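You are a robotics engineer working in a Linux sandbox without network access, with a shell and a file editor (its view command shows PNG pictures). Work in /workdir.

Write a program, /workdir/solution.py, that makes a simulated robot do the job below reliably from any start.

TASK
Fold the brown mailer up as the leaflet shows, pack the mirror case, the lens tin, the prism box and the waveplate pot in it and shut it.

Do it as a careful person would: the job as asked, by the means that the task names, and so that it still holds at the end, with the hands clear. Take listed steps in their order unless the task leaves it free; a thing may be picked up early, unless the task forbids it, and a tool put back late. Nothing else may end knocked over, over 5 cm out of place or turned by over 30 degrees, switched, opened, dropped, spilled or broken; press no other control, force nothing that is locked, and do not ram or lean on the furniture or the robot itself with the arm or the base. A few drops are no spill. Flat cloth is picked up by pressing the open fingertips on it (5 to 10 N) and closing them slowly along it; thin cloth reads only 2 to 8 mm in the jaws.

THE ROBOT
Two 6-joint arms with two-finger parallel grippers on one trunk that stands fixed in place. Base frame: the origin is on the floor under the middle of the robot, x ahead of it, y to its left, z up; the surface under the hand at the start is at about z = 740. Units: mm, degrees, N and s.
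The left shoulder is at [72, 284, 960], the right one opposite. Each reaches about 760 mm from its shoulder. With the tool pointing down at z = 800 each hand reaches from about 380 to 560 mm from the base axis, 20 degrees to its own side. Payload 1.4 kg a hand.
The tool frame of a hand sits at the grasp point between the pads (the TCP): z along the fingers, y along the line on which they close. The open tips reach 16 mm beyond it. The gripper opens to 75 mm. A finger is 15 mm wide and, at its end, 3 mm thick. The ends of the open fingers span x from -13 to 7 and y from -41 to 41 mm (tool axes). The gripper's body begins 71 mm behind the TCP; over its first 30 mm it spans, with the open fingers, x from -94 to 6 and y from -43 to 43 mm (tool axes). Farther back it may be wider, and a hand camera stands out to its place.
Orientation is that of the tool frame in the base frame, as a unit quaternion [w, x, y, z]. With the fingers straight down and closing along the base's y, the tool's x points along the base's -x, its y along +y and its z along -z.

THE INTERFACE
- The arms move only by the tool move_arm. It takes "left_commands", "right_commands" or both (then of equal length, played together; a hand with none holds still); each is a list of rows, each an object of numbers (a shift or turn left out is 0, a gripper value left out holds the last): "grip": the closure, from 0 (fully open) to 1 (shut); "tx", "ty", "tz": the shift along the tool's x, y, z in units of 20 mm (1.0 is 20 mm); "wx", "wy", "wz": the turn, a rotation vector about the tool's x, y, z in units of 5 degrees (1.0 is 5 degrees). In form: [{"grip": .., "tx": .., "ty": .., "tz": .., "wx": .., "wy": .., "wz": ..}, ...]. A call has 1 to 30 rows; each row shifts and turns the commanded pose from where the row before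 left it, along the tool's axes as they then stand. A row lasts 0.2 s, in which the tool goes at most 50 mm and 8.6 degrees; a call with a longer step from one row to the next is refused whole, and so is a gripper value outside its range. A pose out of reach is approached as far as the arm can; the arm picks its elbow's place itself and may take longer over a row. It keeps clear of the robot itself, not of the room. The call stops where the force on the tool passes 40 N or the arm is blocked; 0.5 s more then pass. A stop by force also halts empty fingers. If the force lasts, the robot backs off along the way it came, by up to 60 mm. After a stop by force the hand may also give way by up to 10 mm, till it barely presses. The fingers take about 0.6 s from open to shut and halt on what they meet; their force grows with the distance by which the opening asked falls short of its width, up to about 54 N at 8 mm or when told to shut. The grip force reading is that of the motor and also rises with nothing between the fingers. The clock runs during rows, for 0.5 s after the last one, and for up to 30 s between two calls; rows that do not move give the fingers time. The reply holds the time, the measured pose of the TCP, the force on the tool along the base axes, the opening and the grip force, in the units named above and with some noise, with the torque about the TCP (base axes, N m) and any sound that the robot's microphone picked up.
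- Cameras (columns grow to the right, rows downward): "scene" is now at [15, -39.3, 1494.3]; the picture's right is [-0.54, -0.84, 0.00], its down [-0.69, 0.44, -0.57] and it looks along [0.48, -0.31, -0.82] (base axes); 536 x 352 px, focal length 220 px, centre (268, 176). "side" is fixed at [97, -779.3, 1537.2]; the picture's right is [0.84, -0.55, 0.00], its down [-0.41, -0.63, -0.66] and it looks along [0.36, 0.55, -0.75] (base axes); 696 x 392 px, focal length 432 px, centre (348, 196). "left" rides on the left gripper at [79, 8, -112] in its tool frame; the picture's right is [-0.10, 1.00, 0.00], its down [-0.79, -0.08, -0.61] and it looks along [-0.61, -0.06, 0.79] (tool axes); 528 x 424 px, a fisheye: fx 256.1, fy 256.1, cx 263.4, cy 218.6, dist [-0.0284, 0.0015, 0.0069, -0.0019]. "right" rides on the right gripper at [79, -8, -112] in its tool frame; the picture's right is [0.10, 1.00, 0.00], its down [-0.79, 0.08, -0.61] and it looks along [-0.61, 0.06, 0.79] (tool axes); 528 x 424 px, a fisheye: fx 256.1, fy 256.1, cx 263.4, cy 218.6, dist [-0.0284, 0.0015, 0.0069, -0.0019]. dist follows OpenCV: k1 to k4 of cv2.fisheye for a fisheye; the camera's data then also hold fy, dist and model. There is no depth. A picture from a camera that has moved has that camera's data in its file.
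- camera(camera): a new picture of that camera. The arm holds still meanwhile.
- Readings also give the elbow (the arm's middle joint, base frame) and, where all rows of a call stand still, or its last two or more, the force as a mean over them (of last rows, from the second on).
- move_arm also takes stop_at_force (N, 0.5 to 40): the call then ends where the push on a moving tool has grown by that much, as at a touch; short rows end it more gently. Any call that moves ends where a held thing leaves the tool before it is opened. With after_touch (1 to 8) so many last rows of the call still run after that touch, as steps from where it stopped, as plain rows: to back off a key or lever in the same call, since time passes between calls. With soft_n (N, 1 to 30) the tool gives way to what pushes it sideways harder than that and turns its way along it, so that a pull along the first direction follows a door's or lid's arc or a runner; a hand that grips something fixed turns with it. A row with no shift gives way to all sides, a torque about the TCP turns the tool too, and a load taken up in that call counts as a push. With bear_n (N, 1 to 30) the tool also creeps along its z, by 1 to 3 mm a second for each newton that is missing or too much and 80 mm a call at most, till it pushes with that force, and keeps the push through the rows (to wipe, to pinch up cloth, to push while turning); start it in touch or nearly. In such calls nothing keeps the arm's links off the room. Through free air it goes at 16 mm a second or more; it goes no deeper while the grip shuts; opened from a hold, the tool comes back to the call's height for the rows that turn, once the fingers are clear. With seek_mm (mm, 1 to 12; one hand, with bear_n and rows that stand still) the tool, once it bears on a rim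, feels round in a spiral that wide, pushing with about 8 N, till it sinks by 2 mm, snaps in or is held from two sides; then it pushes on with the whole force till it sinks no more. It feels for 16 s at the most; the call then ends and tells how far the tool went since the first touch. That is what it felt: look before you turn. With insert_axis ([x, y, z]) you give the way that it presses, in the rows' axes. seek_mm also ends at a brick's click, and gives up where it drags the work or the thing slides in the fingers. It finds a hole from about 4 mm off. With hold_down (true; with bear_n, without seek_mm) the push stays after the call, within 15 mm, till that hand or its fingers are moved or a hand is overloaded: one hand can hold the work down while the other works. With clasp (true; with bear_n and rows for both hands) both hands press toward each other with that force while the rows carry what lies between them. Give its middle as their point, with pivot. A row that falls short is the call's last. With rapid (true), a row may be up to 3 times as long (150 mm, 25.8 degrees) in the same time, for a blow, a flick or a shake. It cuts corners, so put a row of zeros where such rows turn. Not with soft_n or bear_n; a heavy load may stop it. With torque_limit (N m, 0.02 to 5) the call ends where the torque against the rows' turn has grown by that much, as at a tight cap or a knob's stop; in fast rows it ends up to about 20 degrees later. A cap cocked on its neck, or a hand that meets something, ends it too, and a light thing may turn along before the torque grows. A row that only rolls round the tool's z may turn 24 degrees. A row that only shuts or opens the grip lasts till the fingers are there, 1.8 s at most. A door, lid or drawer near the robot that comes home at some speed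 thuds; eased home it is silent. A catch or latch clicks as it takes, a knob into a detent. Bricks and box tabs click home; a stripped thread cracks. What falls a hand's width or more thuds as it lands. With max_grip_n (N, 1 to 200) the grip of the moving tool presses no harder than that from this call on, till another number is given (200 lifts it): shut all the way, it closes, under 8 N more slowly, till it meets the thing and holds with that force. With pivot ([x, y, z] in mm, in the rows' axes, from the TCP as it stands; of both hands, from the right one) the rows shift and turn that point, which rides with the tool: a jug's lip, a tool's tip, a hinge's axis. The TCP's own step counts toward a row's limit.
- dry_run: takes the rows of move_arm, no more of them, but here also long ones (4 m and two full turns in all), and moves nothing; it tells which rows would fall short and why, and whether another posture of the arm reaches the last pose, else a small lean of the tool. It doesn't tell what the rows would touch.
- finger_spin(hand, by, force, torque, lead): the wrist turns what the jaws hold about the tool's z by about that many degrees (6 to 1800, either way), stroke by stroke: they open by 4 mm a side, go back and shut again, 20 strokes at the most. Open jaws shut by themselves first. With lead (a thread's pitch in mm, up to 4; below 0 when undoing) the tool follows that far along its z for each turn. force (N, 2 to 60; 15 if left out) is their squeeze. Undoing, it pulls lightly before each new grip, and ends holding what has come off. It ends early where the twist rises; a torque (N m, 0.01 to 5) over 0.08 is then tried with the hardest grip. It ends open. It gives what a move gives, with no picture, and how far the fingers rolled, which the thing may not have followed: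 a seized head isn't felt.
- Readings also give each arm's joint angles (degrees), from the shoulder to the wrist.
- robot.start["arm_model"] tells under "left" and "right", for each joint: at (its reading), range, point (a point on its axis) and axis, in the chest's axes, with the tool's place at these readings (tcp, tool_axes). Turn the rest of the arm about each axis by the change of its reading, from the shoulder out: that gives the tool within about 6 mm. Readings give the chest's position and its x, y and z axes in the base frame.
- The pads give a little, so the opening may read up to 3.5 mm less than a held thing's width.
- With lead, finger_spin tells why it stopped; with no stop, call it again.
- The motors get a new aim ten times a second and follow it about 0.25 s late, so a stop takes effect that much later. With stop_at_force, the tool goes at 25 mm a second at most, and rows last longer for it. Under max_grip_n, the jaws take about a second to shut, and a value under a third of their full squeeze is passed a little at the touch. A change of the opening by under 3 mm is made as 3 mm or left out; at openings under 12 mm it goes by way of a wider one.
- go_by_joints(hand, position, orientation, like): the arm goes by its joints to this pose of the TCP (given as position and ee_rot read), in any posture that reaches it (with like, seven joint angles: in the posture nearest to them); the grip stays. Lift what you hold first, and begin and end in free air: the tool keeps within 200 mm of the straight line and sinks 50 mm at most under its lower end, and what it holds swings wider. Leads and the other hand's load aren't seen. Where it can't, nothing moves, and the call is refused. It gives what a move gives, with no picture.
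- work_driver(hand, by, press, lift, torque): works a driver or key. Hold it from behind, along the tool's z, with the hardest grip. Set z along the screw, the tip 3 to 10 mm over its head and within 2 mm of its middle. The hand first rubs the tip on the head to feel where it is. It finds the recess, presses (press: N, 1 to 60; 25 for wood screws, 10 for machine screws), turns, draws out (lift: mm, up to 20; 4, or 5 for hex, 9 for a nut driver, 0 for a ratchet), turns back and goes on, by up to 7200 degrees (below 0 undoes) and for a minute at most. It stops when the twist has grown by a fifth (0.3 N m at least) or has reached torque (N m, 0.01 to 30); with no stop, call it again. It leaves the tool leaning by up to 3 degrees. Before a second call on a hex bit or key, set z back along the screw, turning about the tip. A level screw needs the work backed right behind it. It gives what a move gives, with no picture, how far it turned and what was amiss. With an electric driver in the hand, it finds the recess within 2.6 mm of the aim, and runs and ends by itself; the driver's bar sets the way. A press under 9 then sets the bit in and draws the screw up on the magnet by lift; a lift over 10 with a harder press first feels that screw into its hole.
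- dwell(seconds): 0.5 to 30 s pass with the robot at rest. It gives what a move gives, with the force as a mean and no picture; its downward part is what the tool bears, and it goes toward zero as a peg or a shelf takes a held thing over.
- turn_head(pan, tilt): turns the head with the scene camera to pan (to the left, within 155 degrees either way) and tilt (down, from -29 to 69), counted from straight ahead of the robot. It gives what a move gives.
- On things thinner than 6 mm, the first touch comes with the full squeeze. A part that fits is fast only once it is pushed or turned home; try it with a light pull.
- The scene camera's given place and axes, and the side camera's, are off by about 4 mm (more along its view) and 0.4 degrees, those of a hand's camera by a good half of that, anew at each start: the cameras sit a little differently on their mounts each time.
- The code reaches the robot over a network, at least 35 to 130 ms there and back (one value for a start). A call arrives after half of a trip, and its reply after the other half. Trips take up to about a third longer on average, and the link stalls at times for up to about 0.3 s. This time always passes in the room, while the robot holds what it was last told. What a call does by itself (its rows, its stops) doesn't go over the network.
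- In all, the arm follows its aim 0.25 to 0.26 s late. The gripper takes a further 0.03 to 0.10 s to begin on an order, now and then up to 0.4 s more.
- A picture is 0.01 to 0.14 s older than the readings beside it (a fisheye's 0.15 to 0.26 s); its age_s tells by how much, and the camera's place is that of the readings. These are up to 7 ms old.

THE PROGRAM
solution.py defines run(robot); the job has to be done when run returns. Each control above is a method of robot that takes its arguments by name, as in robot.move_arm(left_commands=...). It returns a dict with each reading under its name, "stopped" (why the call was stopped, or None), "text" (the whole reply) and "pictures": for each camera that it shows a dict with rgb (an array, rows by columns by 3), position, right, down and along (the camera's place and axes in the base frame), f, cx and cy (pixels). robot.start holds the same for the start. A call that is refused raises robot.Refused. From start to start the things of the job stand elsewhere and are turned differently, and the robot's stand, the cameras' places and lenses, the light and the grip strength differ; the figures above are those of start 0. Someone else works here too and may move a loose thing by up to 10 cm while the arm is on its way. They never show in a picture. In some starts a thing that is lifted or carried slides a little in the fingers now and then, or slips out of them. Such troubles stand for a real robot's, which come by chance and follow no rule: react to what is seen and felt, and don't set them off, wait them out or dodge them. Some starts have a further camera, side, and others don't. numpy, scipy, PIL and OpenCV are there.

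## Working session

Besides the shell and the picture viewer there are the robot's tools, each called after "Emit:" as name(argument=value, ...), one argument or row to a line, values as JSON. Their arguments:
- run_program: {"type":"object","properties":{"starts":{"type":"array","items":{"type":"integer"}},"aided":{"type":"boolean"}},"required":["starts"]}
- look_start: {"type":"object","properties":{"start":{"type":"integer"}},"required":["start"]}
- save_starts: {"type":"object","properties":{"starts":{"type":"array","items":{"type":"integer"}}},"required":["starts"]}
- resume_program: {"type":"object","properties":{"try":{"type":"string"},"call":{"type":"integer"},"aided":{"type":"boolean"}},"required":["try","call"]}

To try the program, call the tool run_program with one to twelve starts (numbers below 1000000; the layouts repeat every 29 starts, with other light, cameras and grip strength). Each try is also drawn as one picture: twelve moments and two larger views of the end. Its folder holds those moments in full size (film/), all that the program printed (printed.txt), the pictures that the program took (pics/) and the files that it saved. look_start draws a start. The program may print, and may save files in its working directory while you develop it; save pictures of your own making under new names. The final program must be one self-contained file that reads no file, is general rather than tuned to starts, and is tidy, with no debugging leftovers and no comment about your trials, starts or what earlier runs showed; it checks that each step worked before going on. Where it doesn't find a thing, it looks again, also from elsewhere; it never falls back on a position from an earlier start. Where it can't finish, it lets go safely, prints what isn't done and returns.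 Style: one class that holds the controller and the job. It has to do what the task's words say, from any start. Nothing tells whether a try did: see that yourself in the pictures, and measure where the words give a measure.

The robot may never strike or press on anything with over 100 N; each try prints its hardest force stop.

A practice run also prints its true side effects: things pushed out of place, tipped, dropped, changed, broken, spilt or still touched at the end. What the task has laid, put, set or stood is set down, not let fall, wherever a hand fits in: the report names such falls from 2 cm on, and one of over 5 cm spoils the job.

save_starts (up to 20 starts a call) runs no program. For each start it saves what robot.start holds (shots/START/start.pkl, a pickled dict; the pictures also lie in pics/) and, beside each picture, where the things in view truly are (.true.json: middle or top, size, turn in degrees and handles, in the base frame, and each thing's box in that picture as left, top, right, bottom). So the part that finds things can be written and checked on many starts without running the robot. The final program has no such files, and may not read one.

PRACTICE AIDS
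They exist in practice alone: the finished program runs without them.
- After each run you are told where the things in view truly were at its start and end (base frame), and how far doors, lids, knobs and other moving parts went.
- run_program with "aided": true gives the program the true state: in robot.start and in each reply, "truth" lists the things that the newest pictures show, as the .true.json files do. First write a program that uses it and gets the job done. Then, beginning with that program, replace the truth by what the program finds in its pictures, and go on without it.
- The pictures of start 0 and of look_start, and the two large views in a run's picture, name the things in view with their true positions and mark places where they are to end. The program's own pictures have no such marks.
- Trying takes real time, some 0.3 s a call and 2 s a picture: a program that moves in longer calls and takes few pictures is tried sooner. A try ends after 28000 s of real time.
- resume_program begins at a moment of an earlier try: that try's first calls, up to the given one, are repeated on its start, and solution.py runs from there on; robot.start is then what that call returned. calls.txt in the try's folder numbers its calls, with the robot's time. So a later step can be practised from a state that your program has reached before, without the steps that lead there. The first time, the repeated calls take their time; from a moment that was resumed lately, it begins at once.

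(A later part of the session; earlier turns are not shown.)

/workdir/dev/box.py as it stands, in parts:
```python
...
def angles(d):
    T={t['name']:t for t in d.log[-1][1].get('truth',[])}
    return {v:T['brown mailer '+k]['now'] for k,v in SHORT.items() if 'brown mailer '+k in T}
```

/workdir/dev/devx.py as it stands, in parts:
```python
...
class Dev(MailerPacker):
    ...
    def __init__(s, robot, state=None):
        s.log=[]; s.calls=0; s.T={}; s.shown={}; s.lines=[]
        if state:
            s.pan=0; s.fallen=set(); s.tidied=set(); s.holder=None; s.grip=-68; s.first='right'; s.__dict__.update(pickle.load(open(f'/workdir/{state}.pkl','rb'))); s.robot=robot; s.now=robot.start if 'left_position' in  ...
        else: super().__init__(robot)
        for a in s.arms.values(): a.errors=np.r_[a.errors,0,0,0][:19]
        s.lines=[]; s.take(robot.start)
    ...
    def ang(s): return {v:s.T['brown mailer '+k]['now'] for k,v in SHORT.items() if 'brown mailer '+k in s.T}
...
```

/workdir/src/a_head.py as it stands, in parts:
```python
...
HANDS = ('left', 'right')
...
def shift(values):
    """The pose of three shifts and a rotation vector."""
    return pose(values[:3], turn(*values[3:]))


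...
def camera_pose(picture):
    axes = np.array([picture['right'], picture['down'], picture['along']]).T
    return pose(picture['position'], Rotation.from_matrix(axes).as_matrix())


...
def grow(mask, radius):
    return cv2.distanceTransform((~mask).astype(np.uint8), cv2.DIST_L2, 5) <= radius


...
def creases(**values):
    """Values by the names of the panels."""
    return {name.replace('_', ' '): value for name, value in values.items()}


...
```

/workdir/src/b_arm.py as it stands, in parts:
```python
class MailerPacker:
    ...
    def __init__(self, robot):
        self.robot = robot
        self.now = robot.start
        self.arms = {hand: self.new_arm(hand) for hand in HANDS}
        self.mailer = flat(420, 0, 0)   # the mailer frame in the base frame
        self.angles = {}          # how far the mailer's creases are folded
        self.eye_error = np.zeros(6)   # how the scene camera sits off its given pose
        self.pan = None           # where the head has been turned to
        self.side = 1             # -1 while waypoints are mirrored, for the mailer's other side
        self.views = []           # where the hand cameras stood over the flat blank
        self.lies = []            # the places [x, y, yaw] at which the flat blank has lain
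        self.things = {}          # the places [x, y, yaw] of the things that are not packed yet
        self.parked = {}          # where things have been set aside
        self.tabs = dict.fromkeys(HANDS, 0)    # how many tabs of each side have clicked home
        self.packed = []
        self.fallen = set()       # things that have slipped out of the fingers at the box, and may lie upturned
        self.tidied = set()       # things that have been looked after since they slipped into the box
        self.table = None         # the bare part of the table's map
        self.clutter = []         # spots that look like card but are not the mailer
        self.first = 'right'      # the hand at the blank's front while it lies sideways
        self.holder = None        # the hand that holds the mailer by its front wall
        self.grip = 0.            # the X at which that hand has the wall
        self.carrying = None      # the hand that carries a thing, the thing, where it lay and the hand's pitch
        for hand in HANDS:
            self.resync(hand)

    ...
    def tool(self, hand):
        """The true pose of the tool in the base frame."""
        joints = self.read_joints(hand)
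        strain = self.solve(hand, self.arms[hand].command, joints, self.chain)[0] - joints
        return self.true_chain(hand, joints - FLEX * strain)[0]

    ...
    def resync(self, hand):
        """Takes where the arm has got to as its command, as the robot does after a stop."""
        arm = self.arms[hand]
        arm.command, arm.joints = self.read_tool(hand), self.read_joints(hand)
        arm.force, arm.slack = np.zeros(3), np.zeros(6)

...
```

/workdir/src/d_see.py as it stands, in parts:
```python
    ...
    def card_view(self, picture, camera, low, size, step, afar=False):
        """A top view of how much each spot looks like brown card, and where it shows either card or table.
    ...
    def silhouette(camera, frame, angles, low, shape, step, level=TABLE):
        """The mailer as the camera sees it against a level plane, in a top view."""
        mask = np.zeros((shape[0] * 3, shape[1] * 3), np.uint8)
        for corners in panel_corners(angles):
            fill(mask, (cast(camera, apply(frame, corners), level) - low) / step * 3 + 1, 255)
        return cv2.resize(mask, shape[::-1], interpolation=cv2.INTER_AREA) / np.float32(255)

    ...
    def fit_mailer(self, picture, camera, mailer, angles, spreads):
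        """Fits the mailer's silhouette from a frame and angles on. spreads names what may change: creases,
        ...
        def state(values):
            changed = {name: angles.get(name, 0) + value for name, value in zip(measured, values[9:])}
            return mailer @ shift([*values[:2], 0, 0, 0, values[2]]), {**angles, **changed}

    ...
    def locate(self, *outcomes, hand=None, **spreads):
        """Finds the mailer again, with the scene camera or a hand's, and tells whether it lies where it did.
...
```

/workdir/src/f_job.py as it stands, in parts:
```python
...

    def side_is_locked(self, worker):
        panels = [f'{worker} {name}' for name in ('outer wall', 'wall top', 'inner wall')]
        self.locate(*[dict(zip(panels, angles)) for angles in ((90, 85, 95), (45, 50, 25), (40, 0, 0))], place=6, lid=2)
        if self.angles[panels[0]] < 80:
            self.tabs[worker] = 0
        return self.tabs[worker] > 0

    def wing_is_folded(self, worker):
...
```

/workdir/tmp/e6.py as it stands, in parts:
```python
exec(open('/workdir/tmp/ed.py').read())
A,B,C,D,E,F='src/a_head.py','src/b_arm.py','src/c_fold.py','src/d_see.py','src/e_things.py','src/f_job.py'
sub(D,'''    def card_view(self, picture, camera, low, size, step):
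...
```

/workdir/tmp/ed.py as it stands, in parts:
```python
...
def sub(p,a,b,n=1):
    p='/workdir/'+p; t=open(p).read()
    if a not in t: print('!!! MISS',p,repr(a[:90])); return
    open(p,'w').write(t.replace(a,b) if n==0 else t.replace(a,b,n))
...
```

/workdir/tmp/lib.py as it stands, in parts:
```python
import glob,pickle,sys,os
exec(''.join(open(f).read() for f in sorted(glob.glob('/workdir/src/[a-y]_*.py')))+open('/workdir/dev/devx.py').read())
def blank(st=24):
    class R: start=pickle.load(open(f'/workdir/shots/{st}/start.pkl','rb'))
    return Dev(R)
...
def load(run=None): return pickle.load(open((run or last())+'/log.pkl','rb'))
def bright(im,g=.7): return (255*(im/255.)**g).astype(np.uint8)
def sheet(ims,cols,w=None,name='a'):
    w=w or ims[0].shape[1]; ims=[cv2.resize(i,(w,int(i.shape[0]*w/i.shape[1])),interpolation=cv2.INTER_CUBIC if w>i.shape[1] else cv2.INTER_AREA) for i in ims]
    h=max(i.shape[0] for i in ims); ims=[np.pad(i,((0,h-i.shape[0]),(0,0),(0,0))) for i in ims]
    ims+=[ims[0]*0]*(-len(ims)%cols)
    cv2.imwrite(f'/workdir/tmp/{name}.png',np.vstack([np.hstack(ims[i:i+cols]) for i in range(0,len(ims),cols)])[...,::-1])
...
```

```bash
cd /workdir && cat > tmp/e7.py <<'EOF'
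exec(open('/workdir/tmp/ed.py').read())
A,B,C,D,E,F='src/a_head.py','src/b_arm.py','src/c_fold.py','src/d_see.py','src/e_things.py','src/f_job.py'
sub(F,'''    def side_is_locked(self, worker):
''','''    def side_is_locked(self, worker):
        """A side is locked if its tabs have been heard to click and it is seen to stand."""
''')
sub(F,'''        if self.angles[panels[0]] < 80:
            self.tabs[worker] = 0
        return self.tabs[worker] > 0
''','''        self.clicked[worker] = max(self.clicked[worker], self.tabs[worker])
        self.tabs[worker] = self.clicked[worker] if self.angles[panels[0]] >= 80 else 0
        return self.tabs[worker] > 0
''')
sub(B,'''        self.tabs = dict.fromkeys(HANDS, 0)    # how many tabs of each side have clicked home
''','''        self.tabs = dict.fromkeys(HANDS, 0)       # how many tabs of each side are home
        self.clicked = dict.fromkeys(HANDS, 0)    # how many have ever been heard to click
''')
sub('dev/devx.py',"s.fallen=set();","s.clicked=dict.fromkeys(HANDS,0); s.fallen=set();")
EOF
python3 tmp/e7.py; cat > tmp/replay.py <<'EOF'
def at(run,c,st):
    L=load(run); e=[e for e in L if e['call']==c][0]; s=blank(st); s.now=e['now']; s.things=e['things']; s.clutter=e['clutter']; s.T=e['T']
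    for h in HANDS: s.arms[h].errors=e['errors'][h]; s.resync(h)
    s.mailer,s.angles,s.eye_error=e['fits'][0][:3]; P=e['reply']['pictures']; n=next(iter(P)); pic=P[n]
    cam=camera_pose(pic)@shift(s.eye_error) if n=='scene' else s.tool(n)@pic['mount']@shift(s.arms[n].errors[10:16])
    s.glance=lambda pan=0:(pic,cam); s.look=lambda h:(pic,cam); return s,pic,cam
EOF
cat > tmp/t10.py <<'EOF'
exec(open('/workdir/tmp/lib.py').read()); exec(open('/workdir/tmp/replay.py').read())
for c in (281,330,368):
    s,pic,cam=at('/workdir/runs/094_start27',c,27); s.tabs={'left':2,'right':2}; print(s.side_is_locked('left'),s.lines[-1][:80])
ims=[]
for run,c,st in (('094_start3',813,3),('094_start3',775,3),('094_start9',696,9)):
    s,pic,cam=at('/workdir/runs/'+run,c,st); s.tabs={'left':2,'right':2}
    s.locate(*[creases(lid=lid, tuck_flap=tuck) for lid, tuck in ((90, 90), (75, 97), (47, 67), (-10, 55))],hand='left',place=4, lid=8, tuck_flap=5); print(s.lines[-1][:100])
    low=s.mailer[:2,3]+40*s.mailer[:2,1]-380; card,seen=s.card_view(pic,cam,low,(760,760),2.)
    cv=np.dstack([card*255]*3).astype(np.uint8); cv[~seen]=(0,0,120)
    for lid,col in ((90,(0,255,0)),(30,(255,0,0))):
        cv[cv2.Canny((s.silhouette(cam,s.mailer,{**s.angles,'lid':lid,'tuck flap':73},low,(380,380),2.)*255).astype(np.uint8),50,100)>0]=col
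    ims+=[bright(pic['rgb']),cv]
sheet(ims[::2]+ims[1::2],3,400)
EOF
python3 tmp/t10.py
```

```text
True  fit 0.92 w993/2778/4421 LID~0(-0) #0 d=1,2,0 FW=89 BW=89 LFE=90 RFE=90 LBE=90 R
True  fit 0.90 w946/2763/4030 LID~1(-0) #0 d=1,2,0 FW=89 BW=90 LFE=90 RFE=90 LBE=90 R
True  fit 0.91 w926/2732/4377 LID~1(-0) #0 d=1,2,1 FW=89 BW=90 LFE=90 RFE=90 LBE=90 R
 fit 0.84 w3039/4015/3203/3807/16659/17309/17285/16215 LID~90(30) TK~90(73) #0 d=0,4,1 FW=90 BW=91 L
 fit 0.83 w3611/5016/3811/3102 LID~32(30) TK~55(73) #0 d=-0,3,0 FW=90 BW=91 LID=30 TK=73 LFE=90 RFE=
 fit 0.91 w3470/3524/6061/11149 LID~90(91) TK~90(89) #0 d=-2,3,0 FW=89 BW=91 LID=91 TK=89 LFE=90 RFE
```

View /workdir/tmp/a.png

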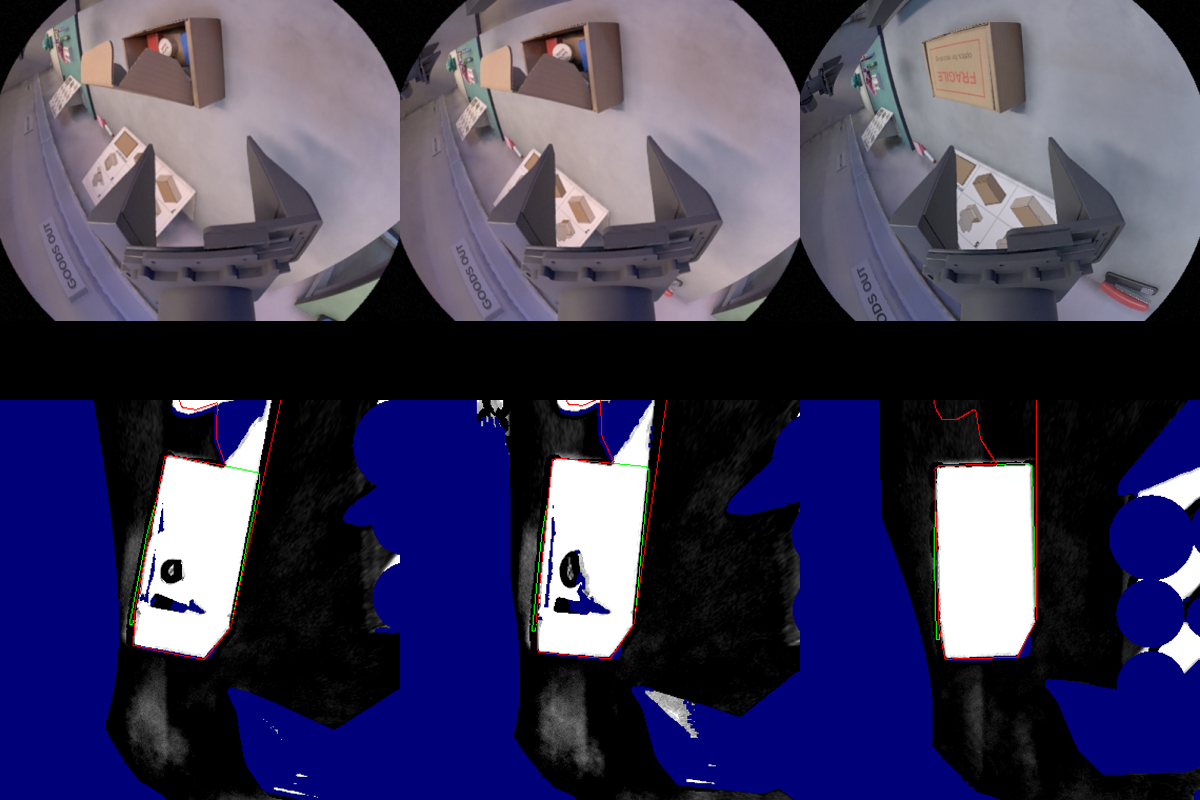

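```bash
cd /workdir && cat > tmp/t10.py <<'EOF'
exec(open('/workdir/tmp/lib.py').read()); exec(open('/workdir/tmp/replay.py').read())
cases=[('094_start3',813,3),('094_start3',775,3)]
for run in sorted(glob.glob('/workdir/runs/09[34]*')+glob.glob('/workdir/runs/08[136]*')):
    if not os.path.exists(run+'/20.pkl') or '094_start3' in run: continue
    L=load(run); cs=[e['call'] for e in L if 'fits' in e and 'left' in e['reply'].get('pictures',{})]
    cases+=[(run.split('/')[-1],c,24) for c in cs]
for run,c,st in cases:
    s,pic,cam=at('/workdir/runs/'+run,c,st); s.tabs={'left':2,'right':2}
    shut={**s.angles,'lid':90,'tuck flap':90}
    f=s.fit_mailer(pic,cam,s.mailer,shut,{'place':4}); fr=f.state[0]
    low=fr[:2,3]+40*fr[:2,1]-380; card,seen=s.card_view(pic,cam,low,(760,760),2.)
    S=lambda **k: s.silhouette(cam,fr,{**shut,**creases(**k)},low,(380,380),2.)>0
    out=[]
    for lid,tk in ((47,67),(75,97)):
        reg=S(lid=lid,tuck_flap=tk)&~grow(S(),6)&seen; out+=[int(reg.sum()),round(float((card[reg]>.5).mean()),2) if reg.any() else None]
    print(run,c,s.ang().get('LID'),out)
EOF
python3 tmp/t10.py
```

```text
094_start3 813 29.5 [4779, 0.25, 1573, 0.15]
094_start3 775 29.6 [4639, 0.21, 1623, 0.12]
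081_start108 493 90.9 [5504, 0.0, 1928, 0.0]
081_start200 499 90.8 [6806, 0.0, 1925, 0.0]
081_start201 461 90.8 [7049, 0.0, 1950, 0.0]
081_start203 492 90.8 [7048, 0.0, 2011, 0.0]
081_start204 514 90.8 [6888, 0.0, 1865, 0.0]
081_start205 508 90.9 [6683, 0.0, 1962, 0.0]
081_start206 514 90.8 [6907, 0.0, 1800, 0.0]
081_start207 478 90.8 [6749, 0.0, 1987, 0.0]
081_start208 485 90.9 [6788, 0.0, 1901, 0.0]
083_start209 608 86.2 [6873, 0.0, 1946, 0.0]
083_start209 646 91.0 [6888, 0.0, 1948, 0.0]
083_start213 581 90.8 [4800, 0.0, 1858, 0.0]
083_start214 593 70.6 [7229, 0.38, 2499, 0.98]
083_start214 631 91.0 [7210, 0.0, 2490, 0.0]
083_start216 624 90.9 [6825, 0.04, 1910, 0.0]
086_start217 695 90.8 [6820, 0.0, 1966, 0.0]
086_start218 701 27.7 [6754, 0.3, 1951, 0.1]
086_start218 735 90.9 [6697, 0.0, 2007, 0.0]
086_start219 661 91.2 [5348, 0.0, 1895, 0.0]
086_start220 633 22.2 [4202, 0.19, 2045, 0.07]
086_start220 668 91.4 [5919, 0.0, 2349, 0.0]
086_start221 689 64.7 [6292, 0.45, 1906, 0.93]
086_start221 723 90.9 [6422, 0.0, 1875, 0.0]
086_start222 609 90.8 [6644, 0.0, 1985, 0.0]
086_start222 646 91.0 [6563, 0.0, 2024, 0.0]
086_start223 589 90.8 [6695, 0.0, 1977, 0.0]
086_start223 626 91.0 [6642, 0.0, 1980, 0.0]
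093_start0 652 90.9 [6753, 0.0, 1906, 0.0]
093_start12 654 90.9 [6438, 0.0, 1995, 0.0]
093_start17 670 90.9 [6587, 0.0, 1965, 0.0]
093_start2 671 90.8 [6742, 0.0, 1959, 0.0]
093_start22 705 90.9 [6612, 0.0, 1974, 0.0]
094_start12 792 90.8 [6314, 0.0, 1964, 0.0]
094_start22 745 90.8 [6536, 0.0, 2010, 0.0]
094_start9 696 90.8 [6964, 0.0, 1869, 0.0]
```

```bash
cd /workdir && ls && ls src && wc -l src/* && cat build.py && cat mk.sh && ls runs | tail -5
```

```text
__pycache__
build.py
dev
mk.sh
old
pics
res.sh
runs
shots
solution.py
src
start0
state
tmp
a_head.py
b_arm.py
c_fold.py
d_see.py
e_things.py
f_job.py
   298 src/a_head.py
   427 src/b_arm.py
   423 src/c_fold.py
   161 src/d_see.py
   399 src/e_things.py
   252 src/f_job.py
  1960 total
"""Builds the final solution.py from src/, without the development hooks."""
import ast, glob, sys
text = ''.join(open(f).read() for f in sorted(glob.glob('/workdir/src/[a-y]_*.py')))
drop = set()
for node in ast.walk(ast.parse(text)):
    if isinstance(node, ast.Expr) and isinstance(node.value, ast.Call) and isinstance(node.value.func, ast.Attribute) \
            and node.value.func.attr in ('note', 'remark', 'report'):
        drop |= set(range(node.lineno, node.end_lineno + 1))
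lines = [line for number, line in enumerate(text.split('\n'), 1) if number not in drop]
text = '\n'.join(lines).rstrip() + '\n\n\ndef run(robot):\n    MailerPacker(robot).do_job()\n'
compile(text, 'solution.py', 'exec')
open(sys.argv[1] if sys.argv[1:] else '/workdir/solution.py', 'w').write(text)
print(len(text.split('\n')), 'lines, longest', max(map(len, text.split('\n'))))
#!/bin/bash
cd /workdir; cat src/[a-y]_*.py dev/devx.py "$@" > solution.py; python3 -m py_compile solution.py; date
094_start12
094_start22
094_start27
094_start3
094_start9
```

```bash
cd /workdir && cat src/f_job.py
```

```text
    # ------------------------------------------------------------------ laying the blank out

    def calibrate(self, views):
        """Learns the errors of the arms and of the scene camera from views of the flat blank."""
        self.lies.append([*self.mailer[:2, 3], yaw_of(self.mailer)])
        middle, known = apply(self.mailer, MIDDLE), len(self.views)
        start = self.mailer
        for hand in HANDS:
            out = -SIDE[hand]
            for x, y, z, heading, ahead, outward in views:
                point = (x, out * y + .5 * middle[1], z)
                heading = out * heading + .5 * np.degrees(np.arctan2(middle[1], 400))
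                self.swing({hand: aim(point, lean(heading, ahead, out * outward), width=75)}, WORLD, still=2)
                self.view_blank(hand)
            self.home(hand)
        self.mailer = start
        self.locate()
        stayed = np.abs(self.mailer - start)[:2, 3].max() < 4 and abs(yaw_of(inverse(start) @ self.mailer)) < 1
        worked = stayed and all(sum(view[0] == hand for view in self.views[known:]) > 1 for hand in HANDS)
        if not worked:
            del self.views[known:]
        frame = self.fit_arms()
        if not worked:
            raise RuntimeError('the hand cameras have not seen the blank lie still')
        self.mailer = frame
        self.eye_error += self.fit_mailer(*self.glance(), self.mailer, {}, {'camera': 1}).eye

    def way(self, goal, shares):
        """The blank's frames at these shares of its way to a lie. Its corners do not swing out toward the leaflet."""
        start = np.r_[apply(self.mailer, MIDDLE)[:2], yaw_of(self.mailer)]
        end = np.r_[apply(flat(*goal), MIDDLE)[:2], start[2] + wrap(goal[2] - start[2])]
        frames = [flat(*start + share * (end - start)) @ pose(np.negative(MIDDLE)) for share in (0, 1, *shares)]
        corners = np.concatenate(panel_corners({}))
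        first, last, *farthest = (apply(frame, corners)[:, 0].max() for frame in frames)
        return [pose((min(0, last + (1 - share) * max(first - last, 0) - x), 0, 0)) @ frame
                for share, frame, x in zip(shares, frames[2:], farthest)]

    def stroke(self, goal):
        """Plans as much of the way to a lie as two fingertips can slide the blank: their tracks on the table."""
        spots = np.array([(x, y, CARD + 1) for x in range(-220, 221, 20) for y in range(-110, 301, 20)
                          if abs(x) < (85 if y > 115 else 230 if abs(y) < 50 else 145)])
        apart = np.linalg.norm(spots[:, None] - spots, axis=-1)
        for share in (1, .7, .5, .35, .2):
            frames = self.way(goal, np.linspace(0, share, 6))
            tracks = np.array([apply(frame, spots) for frame in frames])
            strain = {}
            for hand in HANDS:
                distances = self.facing(hand, tracks)[1]
                fits = ((tracks[..., 0] > 305) & (distances > 245) & (distances < 535)).all(0)
                strain[hand] = np.where(fits, np.maximum(distances.max(0) - 430, 0), np.inf)
            clear = (tracks[:, :, None, 1] - tracks[:, None, :, 1]).min(0) > 180
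            merit = np.minimum(apart, 330) - .5 * (strain['left'][:, None] + strain['right'])
            merit[~clear | (apart <= 250)] = -np.inf
            if merit.max() > -np.inf:
                pair = np.unravel_index(merit.argmax(), merit.shape)
                return {hand: tracks[:, spot] for hand, spot in zip(HANDS, pair)}, frames[-1]
        raise RuntimeError('the mailer is out of reach')

    def slide(self, goal, press=6.):
        """Presses two fingertips on the flat blank and slides it toward a lie."""
        def touching(hand, point, height=0., force=(0, 0, 0)):
            bearing, distance = self.facing(hand, point)
            pitch = np.clip((distance - 380) / 5, 0, 30)
            return aim(point + (0, 0, height), turn(z=bearing) @ lean(0, -pitch), force, 0)

        tracks, frame = self.stroke(goal)
        paths = {hand: [touching(hand, point, 0, (.5 * press + .4) * along - (0, 0, press))
                        for point, along in zip(track, unit(np.gradient(track, axis=0)))]
                 for hand, track in tracks.items()}
        self.swing({hand: touching(hand, track[0], 90) for hand, track in tracks.items()}, WORLD)
        self.move({hand: [touching(hand, track[0], 12)] for hand, track in tracks.items()}, WORLD)
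        self.move({hand: [touching(hand, track[0]), touching(hand, track[0], 0, (0, 0, -press)), paths[hand][0]]
                   for hand, track in tracks.items()}, WORLD, mm=5)
        self.move({hand: path[1:-1] for hand, path in paths.items()}, WORLD, mm=12)
        self.guide({hand: path[-1:] for hand, path in paths.items()}, (1, 1, 0), WORLD, mm=12)
        self.move({hand: [touching(hand, track[-1], 0, (0, 0, -press))] for hand, track in tracks.items()}, WORLD)
        self.rise(*HANDS, height=90)
        self.mailer = frame
        self.home()
        self.locate(place=25)

    def find_blank(self):
        """Finds the flat blank, learns from it and chooses to which side its lid is to point."""
        self.survey()
        self.calibrate(FIRST_VIEWS)
        self.first = min(HANDS, key=lambda hand: abs(wrap(SIDEWAYS[hand][2] - yaw_of(self.mailer))))

    def clear_table(self):
        """Sets aside the things that are in the way of the folding or hard to reach."""
        self.find_things()
        self.table = self.bare_table()
        for attempt in range(8):
            crowded = self.crowded(SIDEWAYS[self.first])
            waiting = [name for name in self.things if not self.is_ready(name, crowded)]
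            if waiting:
                self.set_aside(waiting[attempt % len(waiting)], crowded)
                self.find_things()

    def lay_out(self):
        """Slides the blank to the table's middle, with its lid to one side."""
        for _ in range(6):
            if self.lies_at(SIDEWAYS[self.first], 14, 4.5):
                self.calibrate(SECOND_VIEWS)
                return
            self.slide(SIDEWAYS[self.first])

    # ------------------------------------------------------------------ checks

    def blank_is_known(self):
        self.locate(place=25)
        return bool(self.views)

    def table_is_clear(self):
        self.locate(place=25)
        crowded = self.crowded(SIDEWAYS[self.first])
        return len(self.things) == len(THINGS) and all(self.is_ready(name, crowded) for name in self.things)

    def blank_is_laid_out(self):
        self.locate()
        return self.lies_at(SIDEWAYS[self.first], 20, 6)

    def walls_are_loose(self, _):
        self.locate(*[creases(front_wall=front, back_wall=back) for front, back in ((28, 8), (5, 8), (0, 0))],
                    place=6, front_wall=6, back_wall=2)
        return self.angles['front wall'] > 14

    def back_wall_stands(self, _):
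        self.locate(*[creases(back_wall=angle, left_back_ear=-angle / 9, right_back_ear=-angle / 9)
                      for angle in (86, 50, 8)], front_wall=5, back_wall=10, lid=3)
        return self.angles['back wall'] > 78

    def front_wall_stands(self, _):
        self.locate(*[creases(front_wall=angle, left_front_ear=-angle / 9, right_front_ear=-angle / 9)
                      for angle in (87, 55, 20)], front_wall=10, back_wall=5, lid=2)
        return self.angles['front wall'] > 74

    def ears_are_in(self, worker):
        ears = f'{worker} front ear', f'{worker} back ear'
        self.locate(dict.fromkeys(ears, 90), dict.fromkeys(ears, 0), place=6, back_wall=5)
        return self.angles[ears[1]] > 45

    def side_is_raised(self, worker):
        wall = f'{worker} outer wall'
        self.locate({wall: 40}, {wall: 0}, place=6, back_wall=3, **{wall: 8})
        return self.angles[wall] > 26

    def back_wall_is_square(self, _):
        self.locate(creases(back_wall=88), {}, place=4, back_wall=5)
        return self.angles['back wall'] > 85

    def side_is_locked(self, worker):
        """A side is locked if its tabs have been heard to click and it is seen to stand."""
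        panels = [f'{worker} {name}' for name in ('outer wall', 'wall top', 'inner wall')]
        self.locate(*[dict(zip(panels, angles)) for angles in ((90, 85, 95), (45, 50, 25), (40, 0, 0))], place=6, lid=2)
        self.clicked[worker] = max(self.clicked[worker], self.tabs[worker])
        self.tabs[worker] = self.clicked[worker] if self.angles[panels[0]] >= 80 else 0
        return self.tabs[worker] > 0

    def wing_is_folded(self, worker):
        wing = f'{worker} wing'
        self.locate(*[{wing: angle} for angle in (96, 55, 5)], lid=4, **{wing: 10})
        return self.angles[wing] > 88

    def flap_is_folded(self, _):
        self.locate(creases(lid=-15, tuck_flap=55), {}, lid=6, tuck_flap=10)
        return self.angles['tuck flap'] > 35

    def is_packed(self, name):
        """A thing that has been taken over the box is packed if it is seen in there, or else nowhere outside."""
        if name not in self.look_inside():
            self.find_things(doubted=self.fallen & {name})
            if name in self.packed:
                print(f'The {name} is not to be made out in the box, but it is nowhere outside.')
        self.home()
        self.locate(lid=3, tuck_flap=3, left_wing=6, right_wing=6)
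        return name in self.packed

    def is_shut(self, worker):
        """From the head a lid that is half open looks like a shut one, so a hand looks from the side."""
        outcomes = [creases(lid=lid, tuck_flap=tuck) for lid, tuck in ((90, 90), (75, 97), (47, 67), (-10, 55))]
        self.locate(*outcomes, lid=4, tuck_flap=5)
        self.assign(worker)
        self.swing({worker: aim((210, 40, 160), lean(90, 45), width=75)}, still=2)
        self.locate(*outcomes, hand=worker, place=4, lid=8, tuck_flap=5)
        self.home(worker)
        return self.angles['lid'] > 86

    # ------------------------------------------------------------------ the job

    def steps(self):
        """The steps in their order: what each is for, its action, its check and what both are given."""
        first, second = self.first, OTHER[self.first]
        return [
            ('find the blank', self.find_blank, self.blank_is_known),
            ('clear the table', self.clear_table, self.table_is_clear),
            ('lay the blank out', self.lay_out, self.blank_is_laid_out),
            ('loosen the walls', self.loosen_walls, self.walls_are_loose, first),
            ('stand the back wall up', self.fold_back_wall, self.back_wall_stands, first),
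            ('stand the front wall up', self.fold_front_wall, self.front_wall_stands, first),
            *[(f'fold the {hand} ears in', self.fold_ears, self.ears_are_in, hand) for hand in (first, second)],
            *[(f'raise the {hand} side', self.raise_side, self.side_is_raised, hand) for hand in (second, first)],
            ('square the back wall', self.square_back_wall, self.back_wall_is_square, first),
            *[(f'roll the {hand} side in', self.roll_side, self.side_is_locked, hand) for hand in (first, second)],
            *[(f'fold the {hand} wing', self.fold_wing, self.wing_is_folded, hand) for hand in (first, second)],
            ('fold the tuck flap', self.fold_tuck, self.flap_is_folded, 'right'),
            *[(f'pack the {name}', self.put_in, self.is_packed, name) for name in SLOTS],
            ('shut the lid', self.shut_lid, self.is_shut, 'left'),
        ]

    def retreat(self):
        """Sets down what is carried, lets go of the mailer, draws the fingers out of it and takes both hands home."""
        with suppress(RuntimeError):
            if self.carrying:
                self.take_back()
        holder, self.holder, self.carrying = self.holder, None, None
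        pinning = {hand: self.now[hand + '_width'] < .8 and self.now[hand + '_contact_force'][2] > 12 for hand in HANDS}
        for hand in sorted(HANDS, key=lambda hand: pinning[hand] or hand == holder):
            tool, width = self.aimed(hand), self.now[hand + '_width']
            wider = min(75, width + 30) if width > .8 else 0
            for back, opening in () if pinning[hand] else ((0, None), (2, wider), (50, wider), (95, wider)):
                with suppress(RuntimeError):
                    self.move({hand: [aim(apply(tool, (0, 0, TIP - back)), tool[:3, :3], width=opening)]}, WORLD,
                              mm=15, still=2)
            with suppress(RuntimeError):
                self.rise(hand, height=120)
        self.home()

    def attempt(self, purpose, action, check, *arguments):
        """Tries a step once, and tells whether it has worked. After a mishap it frees the hands and looks again."""
        try:
            action(*arguments)
            return check(*arguments)
        except RuntimeError as mishap:
            print(f'Trying to {purpose}: {mishap}')
            self.note(f'MISHAP {purpose}: {mishap}')
        self.retreat()
        check(*arguments)
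        return False

    def do_job(self):
        for number in range(len(self.steps())):
            step = self.steps()[number]
            try:
                if not any(self.attempt(*step) for _ in range(TRIES)):
                    raise RuntimeError(f'I could not {step[0]}')
            except Exception as trouble:
                with suppress(RuntimeError):
                    self.retreat()
                print(f'Stopped: {trouble}. Not done:', '; '.join(step[0] for step in self.steps()[number:]))
                return
        print('The mailer is folded, packed and shut.')
```

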